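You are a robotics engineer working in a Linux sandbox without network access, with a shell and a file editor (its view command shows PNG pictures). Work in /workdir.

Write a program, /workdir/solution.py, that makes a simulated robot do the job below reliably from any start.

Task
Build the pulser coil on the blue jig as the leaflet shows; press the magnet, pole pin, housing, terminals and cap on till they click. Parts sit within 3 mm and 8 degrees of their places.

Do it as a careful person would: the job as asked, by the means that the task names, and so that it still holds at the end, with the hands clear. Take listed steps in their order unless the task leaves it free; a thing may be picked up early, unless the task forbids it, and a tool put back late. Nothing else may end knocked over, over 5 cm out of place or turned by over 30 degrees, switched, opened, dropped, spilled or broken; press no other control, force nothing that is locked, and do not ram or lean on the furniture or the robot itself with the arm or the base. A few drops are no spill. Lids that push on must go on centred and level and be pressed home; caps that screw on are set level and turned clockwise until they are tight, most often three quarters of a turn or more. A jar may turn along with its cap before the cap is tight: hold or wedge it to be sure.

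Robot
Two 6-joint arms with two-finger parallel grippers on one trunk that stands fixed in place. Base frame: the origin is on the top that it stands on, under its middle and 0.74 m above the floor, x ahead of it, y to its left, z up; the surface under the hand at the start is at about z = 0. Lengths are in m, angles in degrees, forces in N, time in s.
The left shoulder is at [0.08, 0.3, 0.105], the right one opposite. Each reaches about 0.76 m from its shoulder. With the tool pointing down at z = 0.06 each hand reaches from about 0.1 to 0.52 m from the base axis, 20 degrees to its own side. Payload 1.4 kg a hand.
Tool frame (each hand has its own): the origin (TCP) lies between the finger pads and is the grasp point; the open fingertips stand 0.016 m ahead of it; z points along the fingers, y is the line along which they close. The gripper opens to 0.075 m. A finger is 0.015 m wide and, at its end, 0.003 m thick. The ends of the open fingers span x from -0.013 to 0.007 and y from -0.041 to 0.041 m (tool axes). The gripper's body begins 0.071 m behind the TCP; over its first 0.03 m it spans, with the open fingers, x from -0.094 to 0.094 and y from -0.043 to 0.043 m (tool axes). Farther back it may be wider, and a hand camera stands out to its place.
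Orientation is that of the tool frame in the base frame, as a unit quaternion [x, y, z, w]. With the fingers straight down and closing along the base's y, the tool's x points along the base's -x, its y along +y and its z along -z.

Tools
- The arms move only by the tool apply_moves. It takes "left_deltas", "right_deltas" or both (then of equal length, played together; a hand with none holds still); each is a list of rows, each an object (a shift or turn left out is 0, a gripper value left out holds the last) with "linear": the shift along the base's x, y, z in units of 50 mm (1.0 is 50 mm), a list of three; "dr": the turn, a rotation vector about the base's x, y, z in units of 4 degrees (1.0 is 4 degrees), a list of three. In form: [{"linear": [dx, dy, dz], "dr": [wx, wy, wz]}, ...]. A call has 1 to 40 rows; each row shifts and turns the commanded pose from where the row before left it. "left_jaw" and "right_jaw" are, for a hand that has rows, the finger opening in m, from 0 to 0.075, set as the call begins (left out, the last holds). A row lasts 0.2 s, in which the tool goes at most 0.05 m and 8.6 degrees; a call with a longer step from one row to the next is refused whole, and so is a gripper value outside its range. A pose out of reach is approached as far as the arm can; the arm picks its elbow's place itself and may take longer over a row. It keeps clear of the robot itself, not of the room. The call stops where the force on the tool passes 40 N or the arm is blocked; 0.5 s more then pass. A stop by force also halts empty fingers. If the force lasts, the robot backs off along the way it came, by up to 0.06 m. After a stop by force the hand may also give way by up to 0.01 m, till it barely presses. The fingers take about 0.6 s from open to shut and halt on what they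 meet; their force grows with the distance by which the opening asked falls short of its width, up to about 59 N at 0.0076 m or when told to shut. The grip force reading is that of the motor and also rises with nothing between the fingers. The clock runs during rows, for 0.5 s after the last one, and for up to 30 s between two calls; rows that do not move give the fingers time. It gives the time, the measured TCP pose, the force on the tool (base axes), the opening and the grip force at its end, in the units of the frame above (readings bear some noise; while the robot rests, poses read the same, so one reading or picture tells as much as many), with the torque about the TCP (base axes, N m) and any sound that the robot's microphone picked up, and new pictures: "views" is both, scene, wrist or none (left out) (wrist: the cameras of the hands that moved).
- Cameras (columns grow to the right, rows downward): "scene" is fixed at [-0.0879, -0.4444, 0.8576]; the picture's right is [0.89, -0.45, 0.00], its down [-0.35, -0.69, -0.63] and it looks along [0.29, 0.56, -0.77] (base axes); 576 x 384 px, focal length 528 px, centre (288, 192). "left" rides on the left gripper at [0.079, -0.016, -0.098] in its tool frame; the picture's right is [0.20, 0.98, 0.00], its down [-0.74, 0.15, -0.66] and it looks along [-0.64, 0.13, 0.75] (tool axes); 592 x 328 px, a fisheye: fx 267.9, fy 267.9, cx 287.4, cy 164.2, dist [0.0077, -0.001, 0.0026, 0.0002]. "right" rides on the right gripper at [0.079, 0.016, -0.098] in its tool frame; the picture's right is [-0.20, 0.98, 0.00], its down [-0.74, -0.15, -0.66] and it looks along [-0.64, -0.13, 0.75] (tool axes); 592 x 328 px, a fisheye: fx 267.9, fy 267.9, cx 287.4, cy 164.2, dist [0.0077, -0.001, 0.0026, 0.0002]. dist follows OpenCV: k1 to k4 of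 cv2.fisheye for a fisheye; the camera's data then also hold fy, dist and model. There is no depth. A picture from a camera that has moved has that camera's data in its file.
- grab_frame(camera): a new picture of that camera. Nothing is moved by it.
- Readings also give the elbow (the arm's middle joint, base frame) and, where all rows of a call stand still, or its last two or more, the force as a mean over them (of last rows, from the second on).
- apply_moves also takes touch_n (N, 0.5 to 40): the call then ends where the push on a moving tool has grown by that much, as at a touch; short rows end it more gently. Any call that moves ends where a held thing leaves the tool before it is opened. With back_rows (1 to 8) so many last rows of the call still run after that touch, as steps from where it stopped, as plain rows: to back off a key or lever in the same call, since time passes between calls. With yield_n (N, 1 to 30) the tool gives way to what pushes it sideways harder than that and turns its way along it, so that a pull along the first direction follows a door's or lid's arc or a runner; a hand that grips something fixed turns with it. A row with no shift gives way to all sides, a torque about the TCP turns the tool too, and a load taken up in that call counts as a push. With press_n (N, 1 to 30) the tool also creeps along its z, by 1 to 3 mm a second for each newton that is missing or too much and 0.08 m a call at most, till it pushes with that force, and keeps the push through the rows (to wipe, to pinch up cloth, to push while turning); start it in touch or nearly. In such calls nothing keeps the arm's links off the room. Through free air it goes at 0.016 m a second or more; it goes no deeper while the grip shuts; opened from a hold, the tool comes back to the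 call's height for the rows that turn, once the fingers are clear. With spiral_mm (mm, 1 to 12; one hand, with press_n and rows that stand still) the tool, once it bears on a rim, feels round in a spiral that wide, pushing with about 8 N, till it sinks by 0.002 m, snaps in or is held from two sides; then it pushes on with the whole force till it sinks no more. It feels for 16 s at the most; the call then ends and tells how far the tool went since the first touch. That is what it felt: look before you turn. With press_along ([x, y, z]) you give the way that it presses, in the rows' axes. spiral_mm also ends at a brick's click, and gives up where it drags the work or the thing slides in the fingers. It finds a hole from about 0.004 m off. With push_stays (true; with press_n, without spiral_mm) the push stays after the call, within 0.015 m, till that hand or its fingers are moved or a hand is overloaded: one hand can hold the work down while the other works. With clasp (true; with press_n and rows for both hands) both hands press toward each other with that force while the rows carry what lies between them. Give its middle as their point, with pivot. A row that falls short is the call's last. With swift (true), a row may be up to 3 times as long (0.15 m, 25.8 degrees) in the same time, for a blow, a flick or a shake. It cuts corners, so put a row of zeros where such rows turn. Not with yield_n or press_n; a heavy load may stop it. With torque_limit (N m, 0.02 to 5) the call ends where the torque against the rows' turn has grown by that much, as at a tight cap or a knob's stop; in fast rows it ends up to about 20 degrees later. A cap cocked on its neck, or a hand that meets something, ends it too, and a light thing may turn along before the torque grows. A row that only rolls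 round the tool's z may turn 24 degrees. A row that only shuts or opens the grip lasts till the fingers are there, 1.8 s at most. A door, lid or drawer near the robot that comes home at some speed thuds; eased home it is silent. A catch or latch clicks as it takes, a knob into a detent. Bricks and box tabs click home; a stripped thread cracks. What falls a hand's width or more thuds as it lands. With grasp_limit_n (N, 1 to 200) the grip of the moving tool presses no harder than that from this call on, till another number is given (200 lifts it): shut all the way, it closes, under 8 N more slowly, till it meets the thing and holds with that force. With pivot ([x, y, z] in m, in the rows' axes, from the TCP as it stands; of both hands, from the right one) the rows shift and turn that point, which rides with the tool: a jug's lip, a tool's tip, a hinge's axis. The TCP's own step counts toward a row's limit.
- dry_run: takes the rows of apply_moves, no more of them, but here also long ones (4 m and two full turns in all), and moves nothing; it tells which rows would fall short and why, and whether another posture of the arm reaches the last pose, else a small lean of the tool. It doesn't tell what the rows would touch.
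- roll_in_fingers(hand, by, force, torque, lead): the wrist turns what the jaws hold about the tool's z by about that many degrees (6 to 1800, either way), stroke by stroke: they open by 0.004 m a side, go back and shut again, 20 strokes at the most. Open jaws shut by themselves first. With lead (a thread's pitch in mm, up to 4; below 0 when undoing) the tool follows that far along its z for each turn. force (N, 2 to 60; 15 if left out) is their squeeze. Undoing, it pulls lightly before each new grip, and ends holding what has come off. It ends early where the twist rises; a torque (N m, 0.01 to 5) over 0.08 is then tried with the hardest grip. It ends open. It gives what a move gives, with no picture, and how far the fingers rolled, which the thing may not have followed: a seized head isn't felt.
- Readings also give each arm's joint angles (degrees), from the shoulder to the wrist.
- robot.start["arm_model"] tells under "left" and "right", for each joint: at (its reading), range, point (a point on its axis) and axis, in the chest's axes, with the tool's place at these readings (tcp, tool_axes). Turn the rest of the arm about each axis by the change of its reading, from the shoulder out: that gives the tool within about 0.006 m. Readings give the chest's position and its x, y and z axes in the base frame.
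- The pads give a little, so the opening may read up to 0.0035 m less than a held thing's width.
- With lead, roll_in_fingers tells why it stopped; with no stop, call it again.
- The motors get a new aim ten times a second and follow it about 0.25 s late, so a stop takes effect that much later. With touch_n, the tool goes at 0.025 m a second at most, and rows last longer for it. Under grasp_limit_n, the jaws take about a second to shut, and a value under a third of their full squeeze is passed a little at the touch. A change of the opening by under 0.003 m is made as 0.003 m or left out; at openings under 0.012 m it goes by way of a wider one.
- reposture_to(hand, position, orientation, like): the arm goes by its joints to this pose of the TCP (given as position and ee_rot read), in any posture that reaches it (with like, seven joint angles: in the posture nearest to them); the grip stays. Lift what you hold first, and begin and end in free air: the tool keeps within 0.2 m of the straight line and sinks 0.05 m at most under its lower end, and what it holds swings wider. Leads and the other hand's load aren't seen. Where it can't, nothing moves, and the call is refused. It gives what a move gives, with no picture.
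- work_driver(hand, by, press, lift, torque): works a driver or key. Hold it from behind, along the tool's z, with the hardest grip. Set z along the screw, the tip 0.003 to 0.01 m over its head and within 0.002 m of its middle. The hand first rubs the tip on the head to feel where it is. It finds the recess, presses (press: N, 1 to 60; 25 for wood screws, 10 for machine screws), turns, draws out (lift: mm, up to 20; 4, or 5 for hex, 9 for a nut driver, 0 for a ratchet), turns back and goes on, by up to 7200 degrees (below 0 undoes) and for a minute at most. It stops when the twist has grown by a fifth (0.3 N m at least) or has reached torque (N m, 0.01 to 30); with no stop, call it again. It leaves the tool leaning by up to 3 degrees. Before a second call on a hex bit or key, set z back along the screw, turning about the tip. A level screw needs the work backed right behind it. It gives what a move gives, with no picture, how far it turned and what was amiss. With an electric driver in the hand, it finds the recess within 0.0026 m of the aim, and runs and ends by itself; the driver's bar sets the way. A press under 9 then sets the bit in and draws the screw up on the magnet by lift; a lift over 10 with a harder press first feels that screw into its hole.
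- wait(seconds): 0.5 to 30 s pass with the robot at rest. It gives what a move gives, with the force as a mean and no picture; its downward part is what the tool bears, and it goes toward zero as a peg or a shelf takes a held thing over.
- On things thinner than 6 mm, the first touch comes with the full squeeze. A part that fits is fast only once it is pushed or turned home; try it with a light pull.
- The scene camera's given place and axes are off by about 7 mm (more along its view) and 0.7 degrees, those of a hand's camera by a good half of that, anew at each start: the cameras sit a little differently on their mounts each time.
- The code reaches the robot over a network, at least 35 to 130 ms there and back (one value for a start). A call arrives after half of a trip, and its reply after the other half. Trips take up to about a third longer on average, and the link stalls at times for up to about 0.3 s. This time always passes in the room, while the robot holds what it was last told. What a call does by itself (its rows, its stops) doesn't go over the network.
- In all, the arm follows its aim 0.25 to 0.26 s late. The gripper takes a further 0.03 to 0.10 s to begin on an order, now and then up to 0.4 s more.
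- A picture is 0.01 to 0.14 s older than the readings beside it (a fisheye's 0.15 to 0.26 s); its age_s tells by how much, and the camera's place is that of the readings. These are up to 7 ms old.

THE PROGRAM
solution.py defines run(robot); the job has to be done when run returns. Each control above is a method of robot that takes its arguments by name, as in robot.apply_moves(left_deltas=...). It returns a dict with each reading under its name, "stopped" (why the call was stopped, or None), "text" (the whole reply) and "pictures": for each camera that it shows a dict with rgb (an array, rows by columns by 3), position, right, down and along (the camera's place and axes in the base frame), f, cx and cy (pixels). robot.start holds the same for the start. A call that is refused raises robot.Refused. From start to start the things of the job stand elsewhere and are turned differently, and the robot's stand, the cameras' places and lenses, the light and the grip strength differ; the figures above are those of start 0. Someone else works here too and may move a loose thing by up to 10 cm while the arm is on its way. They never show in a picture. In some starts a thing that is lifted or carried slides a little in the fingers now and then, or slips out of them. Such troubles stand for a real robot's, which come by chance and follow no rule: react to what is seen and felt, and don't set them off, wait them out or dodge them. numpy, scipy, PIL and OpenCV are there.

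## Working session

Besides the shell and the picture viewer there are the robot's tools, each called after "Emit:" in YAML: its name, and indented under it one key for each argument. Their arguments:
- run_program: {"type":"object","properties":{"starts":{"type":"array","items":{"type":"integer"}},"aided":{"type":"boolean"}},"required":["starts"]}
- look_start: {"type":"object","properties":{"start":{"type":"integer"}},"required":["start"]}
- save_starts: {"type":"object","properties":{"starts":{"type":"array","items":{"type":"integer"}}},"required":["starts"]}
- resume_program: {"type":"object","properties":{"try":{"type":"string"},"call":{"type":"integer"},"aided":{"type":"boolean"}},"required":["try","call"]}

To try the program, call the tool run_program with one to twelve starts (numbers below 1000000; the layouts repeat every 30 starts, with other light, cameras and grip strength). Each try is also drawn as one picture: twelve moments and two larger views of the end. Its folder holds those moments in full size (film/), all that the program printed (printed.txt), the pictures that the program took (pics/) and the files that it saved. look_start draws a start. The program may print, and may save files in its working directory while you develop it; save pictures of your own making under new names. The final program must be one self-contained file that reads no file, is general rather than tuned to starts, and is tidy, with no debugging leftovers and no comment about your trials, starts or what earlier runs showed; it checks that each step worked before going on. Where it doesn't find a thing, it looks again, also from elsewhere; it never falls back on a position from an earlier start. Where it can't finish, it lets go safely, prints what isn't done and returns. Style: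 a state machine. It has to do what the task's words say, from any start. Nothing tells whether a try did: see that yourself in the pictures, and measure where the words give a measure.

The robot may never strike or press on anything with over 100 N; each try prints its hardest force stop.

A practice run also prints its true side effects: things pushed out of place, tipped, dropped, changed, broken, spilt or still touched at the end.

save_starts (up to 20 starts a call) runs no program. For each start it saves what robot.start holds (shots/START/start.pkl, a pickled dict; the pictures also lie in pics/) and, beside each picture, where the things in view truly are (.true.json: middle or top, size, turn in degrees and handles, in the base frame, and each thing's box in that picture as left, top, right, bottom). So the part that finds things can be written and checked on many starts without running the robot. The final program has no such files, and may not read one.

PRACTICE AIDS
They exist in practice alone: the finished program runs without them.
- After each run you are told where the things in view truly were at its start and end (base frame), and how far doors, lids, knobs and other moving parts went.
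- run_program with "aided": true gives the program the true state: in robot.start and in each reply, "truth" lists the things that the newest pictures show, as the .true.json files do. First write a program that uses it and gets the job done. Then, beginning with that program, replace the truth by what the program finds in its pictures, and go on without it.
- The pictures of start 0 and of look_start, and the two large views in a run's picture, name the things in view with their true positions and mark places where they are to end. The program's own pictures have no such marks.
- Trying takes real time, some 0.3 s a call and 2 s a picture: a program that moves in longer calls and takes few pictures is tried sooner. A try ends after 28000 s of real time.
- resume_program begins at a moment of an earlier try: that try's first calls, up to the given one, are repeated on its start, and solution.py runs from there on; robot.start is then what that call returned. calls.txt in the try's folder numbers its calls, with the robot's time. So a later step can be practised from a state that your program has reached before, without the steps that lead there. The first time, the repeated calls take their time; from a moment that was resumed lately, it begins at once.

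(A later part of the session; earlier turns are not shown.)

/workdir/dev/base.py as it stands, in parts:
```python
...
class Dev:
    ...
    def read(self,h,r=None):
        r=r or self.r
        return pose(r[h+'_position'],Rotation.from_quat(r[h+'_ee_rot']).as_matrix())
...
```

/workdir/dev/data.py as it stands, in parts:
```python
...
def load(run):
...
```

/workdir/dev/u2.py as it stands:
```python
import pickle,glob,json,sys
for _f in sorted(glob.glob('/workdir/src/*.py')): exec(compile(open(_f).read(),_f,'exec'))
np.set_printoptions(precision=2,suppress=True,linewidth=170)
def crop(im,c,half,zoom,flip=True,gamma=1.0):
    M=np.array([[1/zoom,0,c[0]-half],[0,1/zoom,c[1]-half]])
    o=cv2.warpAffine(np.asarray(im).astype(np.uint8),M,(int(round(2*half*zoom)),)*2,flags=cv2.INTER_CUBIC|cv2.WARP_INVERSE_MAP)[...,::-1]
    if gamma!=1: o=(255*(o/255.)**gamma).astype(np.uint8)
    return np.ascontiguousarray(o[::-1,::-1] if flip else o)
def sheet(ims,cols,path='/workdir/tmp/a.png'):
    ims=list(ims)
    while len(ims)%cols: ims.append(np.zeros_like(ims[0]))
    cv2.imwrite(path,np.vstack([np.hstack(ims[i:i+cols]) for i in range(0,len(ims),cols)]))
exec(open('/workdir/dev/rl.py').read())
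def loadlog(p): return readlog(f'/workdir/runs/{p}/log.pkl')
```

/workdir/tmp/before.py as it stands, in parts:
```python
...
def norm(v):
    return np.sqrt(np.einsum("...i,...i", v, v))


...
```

```bash
cd /workdir && cat dev/data.py; cat > tmp/t5.py <<'EOF'
exec(open('/workdir/dev/data.py').read())
ims=[]
for run in ('036_start300','032_start240'):
    V,J=load(run)
    for v in [v for v in V if 28<v.n<=66][1::3]:
        r,g,b=cv2.split(np.log(cv2.GaussianBlur(np.float32(v.rgb),(0,0),.8)+6)); hue=np.dstack([r-g,b-g])
        near = hue[:len(hue) // 2:4, ::4].reshape(-1, 2); usual=(-.17,-.16); s=near[norm(near-usual)<.16]
        print(run,v.n,len(s)/len(near),np.median([usual,*s],axis=0), np.median(near,axis=0))
        p=v.paints
        ims.append(np.vstack([cv2.resize(v.rgb[...,::-1],(400,222)),cv2.resize(np.dstack([p['grey'],p['bench'],p['wood']]),(400,222))]))
sheet(ims,4,'/workdir/tmp/o.png')
EOF
python3 tmp/t5.py
```

```text
exec(open('/workdir/dev/u2.py').read())
RUNS=[f'014_start{n}' for n in (31,34,35,37,43,44,45,47,49,50,55,59)]
NAMES = {'bracket': 'coil bracket', 'magnet': 'round magnet', 'pole pin': 'pole pin', 'bobbin': 'wound bobbin', 'housing': 'coil housing', 'terminal': 'green terminal', 'cap': 'red pole cap'}
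KIND={NAMES[k.name]:k for k,_ in STEPS}
def load(run):
    L=loadlog(run); V,J=pickle.load(open(f'/workdir/runs/{run}/views.pkl','rb')); out=[]
    yp=min([t for e in L for t in e[2].get('truth') or [] if t['name']=='yellow plug'],key=lambda t:t['centre'][1],default=None)
    off=(J[:3,3]-[yp['centre'][0]-.061,yp['centre'][1]-.322,0])*[1,1,0] if yp else 0
    for n,p,w,tool,state,kind in V:
        (h,pic),=L[n][2]['pictures'].items(); v=View(pic); v.pose=p; v.blockers=[(finger_shape(round(w*1e3,1)),tool,.8*MM)]
        v.n,v.state,v.kind,v.hand=n,state,kind,h
        v.truth=[dict(t,centre=np.array(t['centre'])+off) for t in L[n][2].get('truth') or [] if 'size' in t and 'yaw' in t]; out.append(v)
    return out,J
def truths(views):
    T=[]
    for v in views:
        for t in v.truth:
            if not any(u['name']==t['name'] and norm(u['centre']-t['centre'])<.008 for u in T): T.append(t)
    return T
036_start300 34 0.25576796308503624 [-0.03 -0.18] [-0.32 -0.04]
036_start300 43 0.24192485168094924 [-0.03 -0.16] [-0.33 -0.04]
036_start300 54 0.7089650626235993 [-0.19 -0.14] [-0.18 -0.14]
036_start300 63 0.5524060646011866 [-0.17 -0.14] [-0.09 -0.14]
032_start240 34 0.5 [-0.15 -0.17] [-0.1  -0.19]
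032_start240 43 0.6029993408042189 [-0.14 -0.17] [-0.1  -0.18]
032_start240 54 0.6952867501647989 [-0.13 -0.24] [-0.12 -0.24]
032_start240 63 0.47445616348055375 [-0.12 -0.24] [-0.05 -0.24]
```

```bash
cd /workdir && ls && ls dev src bak && wc -l src/* && cat src/b_vision.py
```

```text
bak
dev
pics
runs
shots
solution.py
src
start0
tmp
bak:
final_035.py
src_011
src_015
src_018
src_019
src_021
src_026
src_028
src_030
src_031
src_032
src_033
src_034
src_035
src_1024

dev:
aid.py
base.py
build.py
c
cam.py
ck.py
d
data.py
drop.py
e1.py
e2.py
e3.py
fake.py
fit.py
hooks.py
land
pe.py
pics
q
r
replay.py
rl.py
s
sheet.py
show.py
slides
sub.py
tr
u2.py
ut.py
x.py
zoom

src:
a_geometry.py
b_vision.py
c_things.py
d_belief.py
e_arm.py
f_cell.py
g_find.py
h_plan.py
i_job.py
   164 src/a_geometry.py
   328 src/b_vision.py
   138 src/c_things.py
   110 src/d_belief.py
   224 src/e_arm.py
   172 src/f_cell.py
   324 src/g_find.py
   182 src/h_plan.py
   501 src/i_job.py
  2143 total
# --------------------------------------------------------------------- pictures and shapes

RUN = 5  # edge samples that are judged together
SLOPE_UNIT = 100  # slopes of pictures are kept as whole numbers

# Hues, as log(red / green) and log(blue / green) less those of the bench, and how much they vary.
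HUES = {"bench": (0, 0, 0.14), "wood": (0.35, -0.14, 0.13), "blue": (-0.21, 0.55, 0.28),
        "red": (1.35, 0.03, 0.5), "green": (-0.64, -0.43, 0.38), "grey": (0.2, 0.12, 0.15)}


class View:
    """One picture, with its lens and the camera's pose."""

    def __init__(self, picture):
        self.rgb = np.asarray(picture["rgb"])
        self.focal = np.array([picture["f"], picture.get("fy", picture["f"])])
        self.centre = np.array([picture["cx"], picture["cy"]]) - 0.5
        self.fisheye = np.r_[picture["dist"][::-1], 1] if picture.get("model") == "fisheye" else None
        axes = np.transpose([picture["right"], picture["down"], picture["along"]])
        self.pose = pose(picture["position"], turn(turn_vector(axes)))
        self.blockers = []

    def moved_to(self, camera):
        view = copy(self)
        view.pose = camera
        return view

    def in_blue(self):
        """The same view with only the blueness of each pixel, which shading hardly changes."""
        logs, view = np.log(np.float32(self.rgb) + 8), copy(self)
        view.rgb = np.clip(logs[..., 2] - logs[..., :2].mean(-1), 0, 0.5) * 200
        view.slopes, view.soft_slopes = image_slopes(view.rgb, 0.8), image_slopes(view.rgb, 1.8)
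        return view

    @cached_property
    def evened(self):
        """The same view with its shadows lifted, so that faint edges show in them."""
        lifted, view = 150 * np.log(np.float32(self.rgb) + 25), copy(self)
        view.slopes, view.soft_slopes = image_slopes(lifted, 0.6), image_slopes(lifted, 1.2)
        return view

    @cached_property
    def paints(self):
        """For each paint, how much each pixel looks like it. Steel is told from a glare
        by edges that run in all directions."""
        red, green, blue = cv2.split(np.log(cv2.GaussianBlur(np.float32(self.rgb), (0, 0), 0.8) + 6))
        hue, light = np.dstack([red - green, blue - green]), (red + green + blue) / 3
        near = hue[:len(hue) // 2:4, ::4].reshape(-1, 2)
        usual = (-0.17, -0.16)
        hue -= np.median([usual, *near[norm(near - usual) < 0.16]], axis=0)
        paints = {name: 1 / (1 + (norm(hue - np.float32((a, b))) / far) ** 6) for name, (a, b, far) in HUES.items()}
        bench = paints["bench"][::4, ::4] ** 2 + 1e-4
        around = cv2.GaussianBlur(light[::4, ::4] * bench, (0, 0), 10) / cv2.GaussianBlur(bench, (0, 0), 10)
        lighter = light - cv2.resize(around, light.shape[::-1])
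        paints["white"] = paints["grey"] * np.clip(lighter / 0.35, 0, 1)
        paints["black"] = paints["grey"] ** 0.5 * np.clip(0.7 * paints["grey"] - lighter / 0.35, 0, 1)
        dx, dy = np.float32(self.evened.slopes) / SLOPE_UNIT
        xx, xy, yy = (cv2.GaussianBlur((a * b).sum(-1), (0, 0), 3) for a, b in ((dx, dx), (dx, dy), (dy, dy)))
        least = np.maximum(0.47 * (xx + yy) - np.hypot((xx - yy) / 2, xy), 0)
        paints["detail"] = least / (least + 40)
        paints["steel"] = paints["grey"] * paints["detail"]
        return {name: np.uint8(255 * image) for name, image in paints.items()}

    @cached_property
    def slopes(self):
        return image_slopes(self.rgb, 0.6)

    @cached_property
    def soft_slopes(self):
        return image_slopes(self.rgb, 1.2)

    def pixels(self, local):
        """Pixels of points in the camera's frame."""
        if self.fisheye is None:
            return local[..., :2] / local[..., 2:] * self.focal + self.centre
        off = np.maximum(norm(local[..., :2])[..., None], 1e-9)
        angle = np.arctan2(off, local[..., 2:])
        radius = angle * np.polyval(self.fisheye, angle ** 2)
        return local[..., :2] / off * radius * self.focal + self.centre

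    def project(self, points):
        return self.pixels(apply(inverse(self.pose), points))

    def shows(self, pixels):
        inside = ((pixels > 3) & (pixels < np.array(self.rgb.shape[1::-1]) - 4)).all(-1)
        return inside & (self.fisheye is None or norm(pixels - self.centre) < 1.04 * self.focal[0])

    def sees(self, points):
        """The pixels of points in the room, and how well each is seen: 0 if not at all."""
        local = apply(inverse(self.pose), points)
        pixels = self.pixels(local)
        seen = self.shows(pixels)
        for shape, where, _ in self.blockers:
            back = inverse(where)
            seen[seen] = ~shape.hides(back[:3, 3], apply(back, local[seen]), 4 * MM)
        return pixels.astype(np.float32), seen * (0.25 / np.maximum(norm(local), 0.18)) ** 3

    def rays(self, pixels):
        flat = (np.asarray(pixels, float) - self.centre) / self.focal
        off = np.maximum(norm(flat)[..., None], 1e-9)
        angle = np.arctan(off)
        if self.fisheye is not None:
            for _ in range(4):
                angle = off / np.polyval(self.fisheye, angle ** 2)
        return np.concatenate([flat / off * np.sin(angle), np.cos(angle)], -1) @ self.pose[:3, :3].T

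    def on_level(self, pixels, height):
        """Where the rays of these pixels meet a level plane."""
        rays = self.rays(pixels)
        return self.pose[:3, 3] + rays * (height - self.pose[2, 3]) / np.minimum(rays[..., 2:], -0.01)


def image_slopes(image, blur):
    smooth = cv2.GaussianBlur(np.float32(image), (0, 0), blur) * SLOPE_UNIT / 2
    return [np.int16(cv2.Sobel(smooth, -1, dx, 1 - dx, ksize=1)) for dx in (1, 0)]


class Shape:
    """A rigid thing: convex solids and the edges that a camera can see of it. Sizes are in mm,
    heights count from its foot, and its origin lies at half its height."""

    def __init__(self, height=0.0, pitch=2.5):
        self.height, self.pitch = height * MM, pitch
        self.solids, self.corners = [], np.zeros((0, 3))
        self.points = self.steps = self.outward = np.zeros((0, RUN, 3))
        self.radius = np.zeros((0, RUN, 1))
        self.creased = np.zeros(0, bool)

    def _metres(self, corners):
        return np.asarray(corners, float) * MM - UP * self.height / 2

    def _wire(self, corners, radius, outward, creased=True):
        def runs(a):
            return ((a[1:] + a[:-1]) / 2).reshape(-1, RUN, a.shape[1])
        corners = self._metres(corners)
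        count = len(corners) // RUN
        self.points = np.r_[self.points, runs(corners)]
        self.steps = np.r_[self.steps, np.diff(corners, axis=0).reshape(-1, RUN, 3)]
        self.outward = np.r_[self.outward, unit(runs(np.broadcast_to(outward, corners.shape)))]
        self.radius = np.r_[self.radius, runs(np.linspace(*np.broadcast_to(radius, 2), len(corners))[:, None] * MM)]
        self.creased = np.r_[self.creased, np.full(count, creased)]
        return self

    def line(self, a, b, radius=0.0, outward=(0, 0, 0), creased=True):
        count = max(1, round(norm(np.subtract(b, a)) / self.pitch))
        return self._wire(np.linspace(a, b, count * RUN + 1), radius, outward, creased)

    def circle(self, width, z, x=0.0, bevel=0.0, facing=1):
        angle = np.linspace(0, 2 * np.pi, max(6, round(np.pi * width / self.pitch)) * RUN + 1)
        out = np.c_[np.cos(angle), np.sin(angle), 0 * angle]
        return self._wire(out * (width / 2 - bevel) + [x, 0, z - facing * bevel], bevel, out + facing * UP)

    def solid(self, corners):
        self.corners = np.r_[self.corners, self._metres(corners)]
        planes = ConvexHull(self._metres(corners)).equations
        planes = planes[np.unique(planes.round(6), axis=0, return_index=True)[1]]
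        self.solids.append(planes + [0, 0, 0, 0.03 * MM])
        return self

    def block(self, length, width, low, high, x=0.0, bevel=0.0, creased=True):
        signs = np.array(list(product((-1, 1), repeat=3)))
        middle, half = np.array([x, 0, (low + high) / 2]), np.array([length, width, high - low]) / 2
        for p, q in product(signs, signs):
            if (q - p).sum() == 2 and (q >= p).all():
                self.line(middle + p * (half - bevel), middle + q * (half - bevel), bevel, p + q, creased)
        return self.solid(middle + signs * (half - 0.3 * bevel))

    def drum(self, width, low, high, bevel=0.0):
        """A cylinder or, with two widths, a cone."""
        widths = np.broadcast_to(width, 2)
        self.circle(widths[0], low, 0, bevel, -1).circle(widths[1], high, 0, bevel)
        for side in (-1, 1):
            self.line((0, 0, low + bevel), (0, 0, high - bevel), side * widths / 2)
        return self.solid([towards(a) * (w / 2 - 0.3 * bevel) + UP * z for a in np.arange(16) * np.pi / 8
                           for w, z in zip(widths, (low + 0.3 * bevel, high - 0.3 * bevel))])

    def contour(self, eye):
        """The edges as seen from eye, and which of them can show at all. A rounded edge shows
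        where the line of sight grazes it, or else as a crease."""
        side = unit(np.cross(self.steps, self.points - eye))
        lean = (side * self.outward).sum(-1, keepdims=True)
        crease = (np.abs(lean) < 0.707) & self.outward.any(-1, keepdims=True)
        way = np.where(crease, self.outward, np.where(lean < 0, -side, side))
        return self.points + way * self.radius, self.creased[:, None] | ~crease[..., 0]

    def distance(self, points, margin=0.0, upward=1.0):
        """About how far these points lie outside of it; a gap above it counts upward times."""
        flat = np.reshape(points, (-1, 3)).T
        gaps = [((planes[:, :3] @ flat + planes[:, 3:] - margin) * np.where(planes[:, 2:3] > 0.99, upward, 1)).max(0)
                for planes in self.solids]
        return np.min(gaps, axis=0).reshape(np.shape(points)[:-1])

    def lowest(self, place):
        return apply(place, self.corners)[:, 2].min()

    def hides(self, eye, points, margin=0.0):
        rays = np.ascontiguousarray((points - eye).reshape(-1, 3).T, np.float32)
        hidden = np.zeros(rays.shape[1], bool)
        for planes in self.solids:
            outside = planes[:, :3] @ eye + planes[:, 3] - margin + 1e-12
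            nearness = np.float32(-planes[:, :3] / outside[:, None]) @ rays  # over 1 where a ray crosses a plane
            hidden |= nearness[outside > 0].min(0, initial=np.inf) > nearness[outside < 0].max(0, initial=1)
        return hidden.reshape(points.shape[:-1])


class Outline:
    """The visible edges of a shape at a place in a camera's frame."""

    def __init__(self, view, shape, place, blockers):
        eye = inverse(place)[:3, 3]
        points, seen = shape.contour(eye)
        seen &= ~shape.hides(eye, points)
        whole = seen.all(1).sum()
        local = apply(place, points)
        for other, where, margin in blockers:
            back = inverse(where)
            seen[seen] = ~other.hides(back[:3, 3], apply(back, local[seen]), margin)
        at = view.pixels(local)
        keep = (seen & view.shows(at)).all(1)
        self.view, self.points, self.at = view, points[keep], at[keep]
        self.share = keep.sum() / whole
        along = view.pixels(apply(place, self.points + shape.steps[keep] / 100)) - self.at
        self.length = norm(along).sum(1) * 100
        self.normal = unit(along[..., ::-1] * [1, -1]).astype(np.float32)

    def contrast(self, slopes, offsets, method):
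        """The colour step across each run of edge samples, at each offset."""
        spots = np.float32(self.at[:, :, None]) + np.float32(offsets)
        flat = spots.reshape(-1, spots.shape[2], 2)
        total = sum(self.normal[:, None, :, k]
                    @ np.float32(cv2.remap(image, flat, None, method)).reshape(len(spots), RUN, -1)
                    for k, image in enumerate(slopes))
        return norm(total.reshape(len(spots), spots.shape[2], -1)) / (RUN * SLOPE_UNIT)

    def nearest_edges(self, reach):
        """For each run: how many pixels away the picture has an edge, and how strong it is."""
        far = np.ceil(reach * 2.5 + 0.5)
        steps = np.arange(-far, far + 0.1, 0.5)
        power = self.contrast(self.view.slopes, self.normal[:, :, None] * steps[:, None], cv2.INTER_CUBIC)
        a, b, c = power[:, :-2], power[:, 1:-1], power[:, 2:]
        merit = ((b >= a) & (b > c)) * np.sqrt(b) * np.exp(-0.5 * (steps[1:-1] / reach) ** 2)
        best = np.arange(len(merit)), merit.argmax(1)
        a, b, c, found = a[best], b[best], c[best], merit[best] > 0
        offset = steps[1:-1][best[1]] + 0.25 * (a - c) / np.minimum(a - 2 * b + c, -1e-6)
        return offset * found, b * found

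    def rates(self, place, ways):
        """By how many pixels each run moves across itself for each way of moving the shape."""
        moved = np.array([apply(shifted(place, way * 1e-4), self.points) for way in ways])
        return ((self.view.pixels(moved) - self.at) * self.normal).sum(-1).mean(-1).T * 1e4

    def sweep(self, shifts):
        """How well the outline lies on edges when it is slid over the picture."""
        power = self.contrast(self.view.soft_slopes, shifts, cv2.INTER_LINEAR)
        return self.length @ (power / (power + 6)) / self.length.sum()


@dataclass
class Match:
    """A shape fitted to a picture."""

    place: np.ndarray
    certainty: np.ndarray  # information matrix, in units of the expected spread
    score: float  # share of the visible outline that lies on edges
    share: float  # share of the outline that is visible
    surprise: float  # squared distance from the expected place, in standard deviations

    @property
    def merit(self):
        return self.score - 0.002 * self.surprise


def refine(view, shape, expected, ways, start, blockers, reaches=(2, 1.4, 1, 0.8, 0.8)):
    """Pull a shape's outline onto the nearest edges. The rows of ways span its expected spread."""
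    place = start
    for reach in reaches:
        outline = Outline(view, shape, place, blockers)
        if len(outline.at) < 5:
            return None
        offset, power = outline.nearest_edges(reach)
        rates = outline.rates(place, ways)
        off = np.linalg.solve(ways.T, gap(expected, place))
        crisp = power ** 2 / (power ** 2 + 25)
        step = np.zeros(6)
        for scale in (1.0, 0.8, 0.7):
            agree = crisp / (1 + ((offset - rates @ step) / (scale * reach)) ** 2) ** 1.5
            weight = agree * np.minimum(outline.length / 6, 1.5) / 0.35 ** 2
            certainty = rates.T @ (rates * weight[:, None])
            step = np.linalg.solve(certainty + np.eye(6), rates.T @ (weight * offset) - off)
        place = shifted(place, step @ ways)
    score = outline.length @ agree / outline.length.sum()
    return Match(place, certainty, score, outline.share, ((off + step) ** 2).sum())


def match(view, shape, expected, ways, blockers):
    """Find a shape near where it is expected: slide some likely outlines over the picture and
    refine the best of them. None if it isn't in view."""
    outline = Outline(view, shape, expected, blockers)
    if len(outline.at) < 5:
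        return None
    middle = outline.points.mean((0, 1))
    spot = view.pixels(apply(expected, middle))
    slide = np.array([view.pixels(apply(shifted(expected, way * 1e-4), middle)) - spot for way in ways]) * 1e4
    undo = np.linalg.pinv(slide)
    reach = np.clip(3 * norm(slide.T).max(), 3, 50)
    steps = np.linspace(-reach, reach, 2 * int(min(reach, 8 + reach / 3)) + 1)
    shifts = np.array(list(product(steps, steps)))
    shifts = shifts[norm(shifts) <= reach]

    # The other ways change the outline's form; those that matter are tried in steps.
    reform = np.eye(6) - slide @ undo
    _, sizes, mixes = np.linalg.svd(outline.rates(expected, reform @ ways), full_matrices=False)
    counts = np.minimum(sizes[:3] / np.sqrt(len(outline.at)), (3, 1, 1)).astype(int)
    starts = []
    for amounts in product(*(np.arange(-n, n + 1) * 2 / (n + 0.5) for n in counts)):
        mix = np.array(amounts) @ mixes[:3] @ reform
        outline = Outline(view, shape, shifted(expected, mix @ ways), blockers)
        if len(outline.at) >= 5:
            offs = mix + shifts @ undo
            scores = outline.sweep(shifts) - 0.002 * (offs ** 2).sum(1)
            starts.append((scores.max(), shifted(expected, offs[scores.argmax()] @ ways)))
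    starts = [start for _, start in sorted(starts, key=lambda s: -s[0])[:3]]
    reaches = (3, 2.4) * (len(starts) > 1) + (1.8, 1.4, 1, 0.8, 0.8)
    found = [refine(view, shape, expected, ways, start, blockers, reaches) for start in starts]
    found.append(refine(view, shape, expected, ways, expected, blockers))
    return max(filter(None, found), key=lambda m: m.merit, default=None)
```

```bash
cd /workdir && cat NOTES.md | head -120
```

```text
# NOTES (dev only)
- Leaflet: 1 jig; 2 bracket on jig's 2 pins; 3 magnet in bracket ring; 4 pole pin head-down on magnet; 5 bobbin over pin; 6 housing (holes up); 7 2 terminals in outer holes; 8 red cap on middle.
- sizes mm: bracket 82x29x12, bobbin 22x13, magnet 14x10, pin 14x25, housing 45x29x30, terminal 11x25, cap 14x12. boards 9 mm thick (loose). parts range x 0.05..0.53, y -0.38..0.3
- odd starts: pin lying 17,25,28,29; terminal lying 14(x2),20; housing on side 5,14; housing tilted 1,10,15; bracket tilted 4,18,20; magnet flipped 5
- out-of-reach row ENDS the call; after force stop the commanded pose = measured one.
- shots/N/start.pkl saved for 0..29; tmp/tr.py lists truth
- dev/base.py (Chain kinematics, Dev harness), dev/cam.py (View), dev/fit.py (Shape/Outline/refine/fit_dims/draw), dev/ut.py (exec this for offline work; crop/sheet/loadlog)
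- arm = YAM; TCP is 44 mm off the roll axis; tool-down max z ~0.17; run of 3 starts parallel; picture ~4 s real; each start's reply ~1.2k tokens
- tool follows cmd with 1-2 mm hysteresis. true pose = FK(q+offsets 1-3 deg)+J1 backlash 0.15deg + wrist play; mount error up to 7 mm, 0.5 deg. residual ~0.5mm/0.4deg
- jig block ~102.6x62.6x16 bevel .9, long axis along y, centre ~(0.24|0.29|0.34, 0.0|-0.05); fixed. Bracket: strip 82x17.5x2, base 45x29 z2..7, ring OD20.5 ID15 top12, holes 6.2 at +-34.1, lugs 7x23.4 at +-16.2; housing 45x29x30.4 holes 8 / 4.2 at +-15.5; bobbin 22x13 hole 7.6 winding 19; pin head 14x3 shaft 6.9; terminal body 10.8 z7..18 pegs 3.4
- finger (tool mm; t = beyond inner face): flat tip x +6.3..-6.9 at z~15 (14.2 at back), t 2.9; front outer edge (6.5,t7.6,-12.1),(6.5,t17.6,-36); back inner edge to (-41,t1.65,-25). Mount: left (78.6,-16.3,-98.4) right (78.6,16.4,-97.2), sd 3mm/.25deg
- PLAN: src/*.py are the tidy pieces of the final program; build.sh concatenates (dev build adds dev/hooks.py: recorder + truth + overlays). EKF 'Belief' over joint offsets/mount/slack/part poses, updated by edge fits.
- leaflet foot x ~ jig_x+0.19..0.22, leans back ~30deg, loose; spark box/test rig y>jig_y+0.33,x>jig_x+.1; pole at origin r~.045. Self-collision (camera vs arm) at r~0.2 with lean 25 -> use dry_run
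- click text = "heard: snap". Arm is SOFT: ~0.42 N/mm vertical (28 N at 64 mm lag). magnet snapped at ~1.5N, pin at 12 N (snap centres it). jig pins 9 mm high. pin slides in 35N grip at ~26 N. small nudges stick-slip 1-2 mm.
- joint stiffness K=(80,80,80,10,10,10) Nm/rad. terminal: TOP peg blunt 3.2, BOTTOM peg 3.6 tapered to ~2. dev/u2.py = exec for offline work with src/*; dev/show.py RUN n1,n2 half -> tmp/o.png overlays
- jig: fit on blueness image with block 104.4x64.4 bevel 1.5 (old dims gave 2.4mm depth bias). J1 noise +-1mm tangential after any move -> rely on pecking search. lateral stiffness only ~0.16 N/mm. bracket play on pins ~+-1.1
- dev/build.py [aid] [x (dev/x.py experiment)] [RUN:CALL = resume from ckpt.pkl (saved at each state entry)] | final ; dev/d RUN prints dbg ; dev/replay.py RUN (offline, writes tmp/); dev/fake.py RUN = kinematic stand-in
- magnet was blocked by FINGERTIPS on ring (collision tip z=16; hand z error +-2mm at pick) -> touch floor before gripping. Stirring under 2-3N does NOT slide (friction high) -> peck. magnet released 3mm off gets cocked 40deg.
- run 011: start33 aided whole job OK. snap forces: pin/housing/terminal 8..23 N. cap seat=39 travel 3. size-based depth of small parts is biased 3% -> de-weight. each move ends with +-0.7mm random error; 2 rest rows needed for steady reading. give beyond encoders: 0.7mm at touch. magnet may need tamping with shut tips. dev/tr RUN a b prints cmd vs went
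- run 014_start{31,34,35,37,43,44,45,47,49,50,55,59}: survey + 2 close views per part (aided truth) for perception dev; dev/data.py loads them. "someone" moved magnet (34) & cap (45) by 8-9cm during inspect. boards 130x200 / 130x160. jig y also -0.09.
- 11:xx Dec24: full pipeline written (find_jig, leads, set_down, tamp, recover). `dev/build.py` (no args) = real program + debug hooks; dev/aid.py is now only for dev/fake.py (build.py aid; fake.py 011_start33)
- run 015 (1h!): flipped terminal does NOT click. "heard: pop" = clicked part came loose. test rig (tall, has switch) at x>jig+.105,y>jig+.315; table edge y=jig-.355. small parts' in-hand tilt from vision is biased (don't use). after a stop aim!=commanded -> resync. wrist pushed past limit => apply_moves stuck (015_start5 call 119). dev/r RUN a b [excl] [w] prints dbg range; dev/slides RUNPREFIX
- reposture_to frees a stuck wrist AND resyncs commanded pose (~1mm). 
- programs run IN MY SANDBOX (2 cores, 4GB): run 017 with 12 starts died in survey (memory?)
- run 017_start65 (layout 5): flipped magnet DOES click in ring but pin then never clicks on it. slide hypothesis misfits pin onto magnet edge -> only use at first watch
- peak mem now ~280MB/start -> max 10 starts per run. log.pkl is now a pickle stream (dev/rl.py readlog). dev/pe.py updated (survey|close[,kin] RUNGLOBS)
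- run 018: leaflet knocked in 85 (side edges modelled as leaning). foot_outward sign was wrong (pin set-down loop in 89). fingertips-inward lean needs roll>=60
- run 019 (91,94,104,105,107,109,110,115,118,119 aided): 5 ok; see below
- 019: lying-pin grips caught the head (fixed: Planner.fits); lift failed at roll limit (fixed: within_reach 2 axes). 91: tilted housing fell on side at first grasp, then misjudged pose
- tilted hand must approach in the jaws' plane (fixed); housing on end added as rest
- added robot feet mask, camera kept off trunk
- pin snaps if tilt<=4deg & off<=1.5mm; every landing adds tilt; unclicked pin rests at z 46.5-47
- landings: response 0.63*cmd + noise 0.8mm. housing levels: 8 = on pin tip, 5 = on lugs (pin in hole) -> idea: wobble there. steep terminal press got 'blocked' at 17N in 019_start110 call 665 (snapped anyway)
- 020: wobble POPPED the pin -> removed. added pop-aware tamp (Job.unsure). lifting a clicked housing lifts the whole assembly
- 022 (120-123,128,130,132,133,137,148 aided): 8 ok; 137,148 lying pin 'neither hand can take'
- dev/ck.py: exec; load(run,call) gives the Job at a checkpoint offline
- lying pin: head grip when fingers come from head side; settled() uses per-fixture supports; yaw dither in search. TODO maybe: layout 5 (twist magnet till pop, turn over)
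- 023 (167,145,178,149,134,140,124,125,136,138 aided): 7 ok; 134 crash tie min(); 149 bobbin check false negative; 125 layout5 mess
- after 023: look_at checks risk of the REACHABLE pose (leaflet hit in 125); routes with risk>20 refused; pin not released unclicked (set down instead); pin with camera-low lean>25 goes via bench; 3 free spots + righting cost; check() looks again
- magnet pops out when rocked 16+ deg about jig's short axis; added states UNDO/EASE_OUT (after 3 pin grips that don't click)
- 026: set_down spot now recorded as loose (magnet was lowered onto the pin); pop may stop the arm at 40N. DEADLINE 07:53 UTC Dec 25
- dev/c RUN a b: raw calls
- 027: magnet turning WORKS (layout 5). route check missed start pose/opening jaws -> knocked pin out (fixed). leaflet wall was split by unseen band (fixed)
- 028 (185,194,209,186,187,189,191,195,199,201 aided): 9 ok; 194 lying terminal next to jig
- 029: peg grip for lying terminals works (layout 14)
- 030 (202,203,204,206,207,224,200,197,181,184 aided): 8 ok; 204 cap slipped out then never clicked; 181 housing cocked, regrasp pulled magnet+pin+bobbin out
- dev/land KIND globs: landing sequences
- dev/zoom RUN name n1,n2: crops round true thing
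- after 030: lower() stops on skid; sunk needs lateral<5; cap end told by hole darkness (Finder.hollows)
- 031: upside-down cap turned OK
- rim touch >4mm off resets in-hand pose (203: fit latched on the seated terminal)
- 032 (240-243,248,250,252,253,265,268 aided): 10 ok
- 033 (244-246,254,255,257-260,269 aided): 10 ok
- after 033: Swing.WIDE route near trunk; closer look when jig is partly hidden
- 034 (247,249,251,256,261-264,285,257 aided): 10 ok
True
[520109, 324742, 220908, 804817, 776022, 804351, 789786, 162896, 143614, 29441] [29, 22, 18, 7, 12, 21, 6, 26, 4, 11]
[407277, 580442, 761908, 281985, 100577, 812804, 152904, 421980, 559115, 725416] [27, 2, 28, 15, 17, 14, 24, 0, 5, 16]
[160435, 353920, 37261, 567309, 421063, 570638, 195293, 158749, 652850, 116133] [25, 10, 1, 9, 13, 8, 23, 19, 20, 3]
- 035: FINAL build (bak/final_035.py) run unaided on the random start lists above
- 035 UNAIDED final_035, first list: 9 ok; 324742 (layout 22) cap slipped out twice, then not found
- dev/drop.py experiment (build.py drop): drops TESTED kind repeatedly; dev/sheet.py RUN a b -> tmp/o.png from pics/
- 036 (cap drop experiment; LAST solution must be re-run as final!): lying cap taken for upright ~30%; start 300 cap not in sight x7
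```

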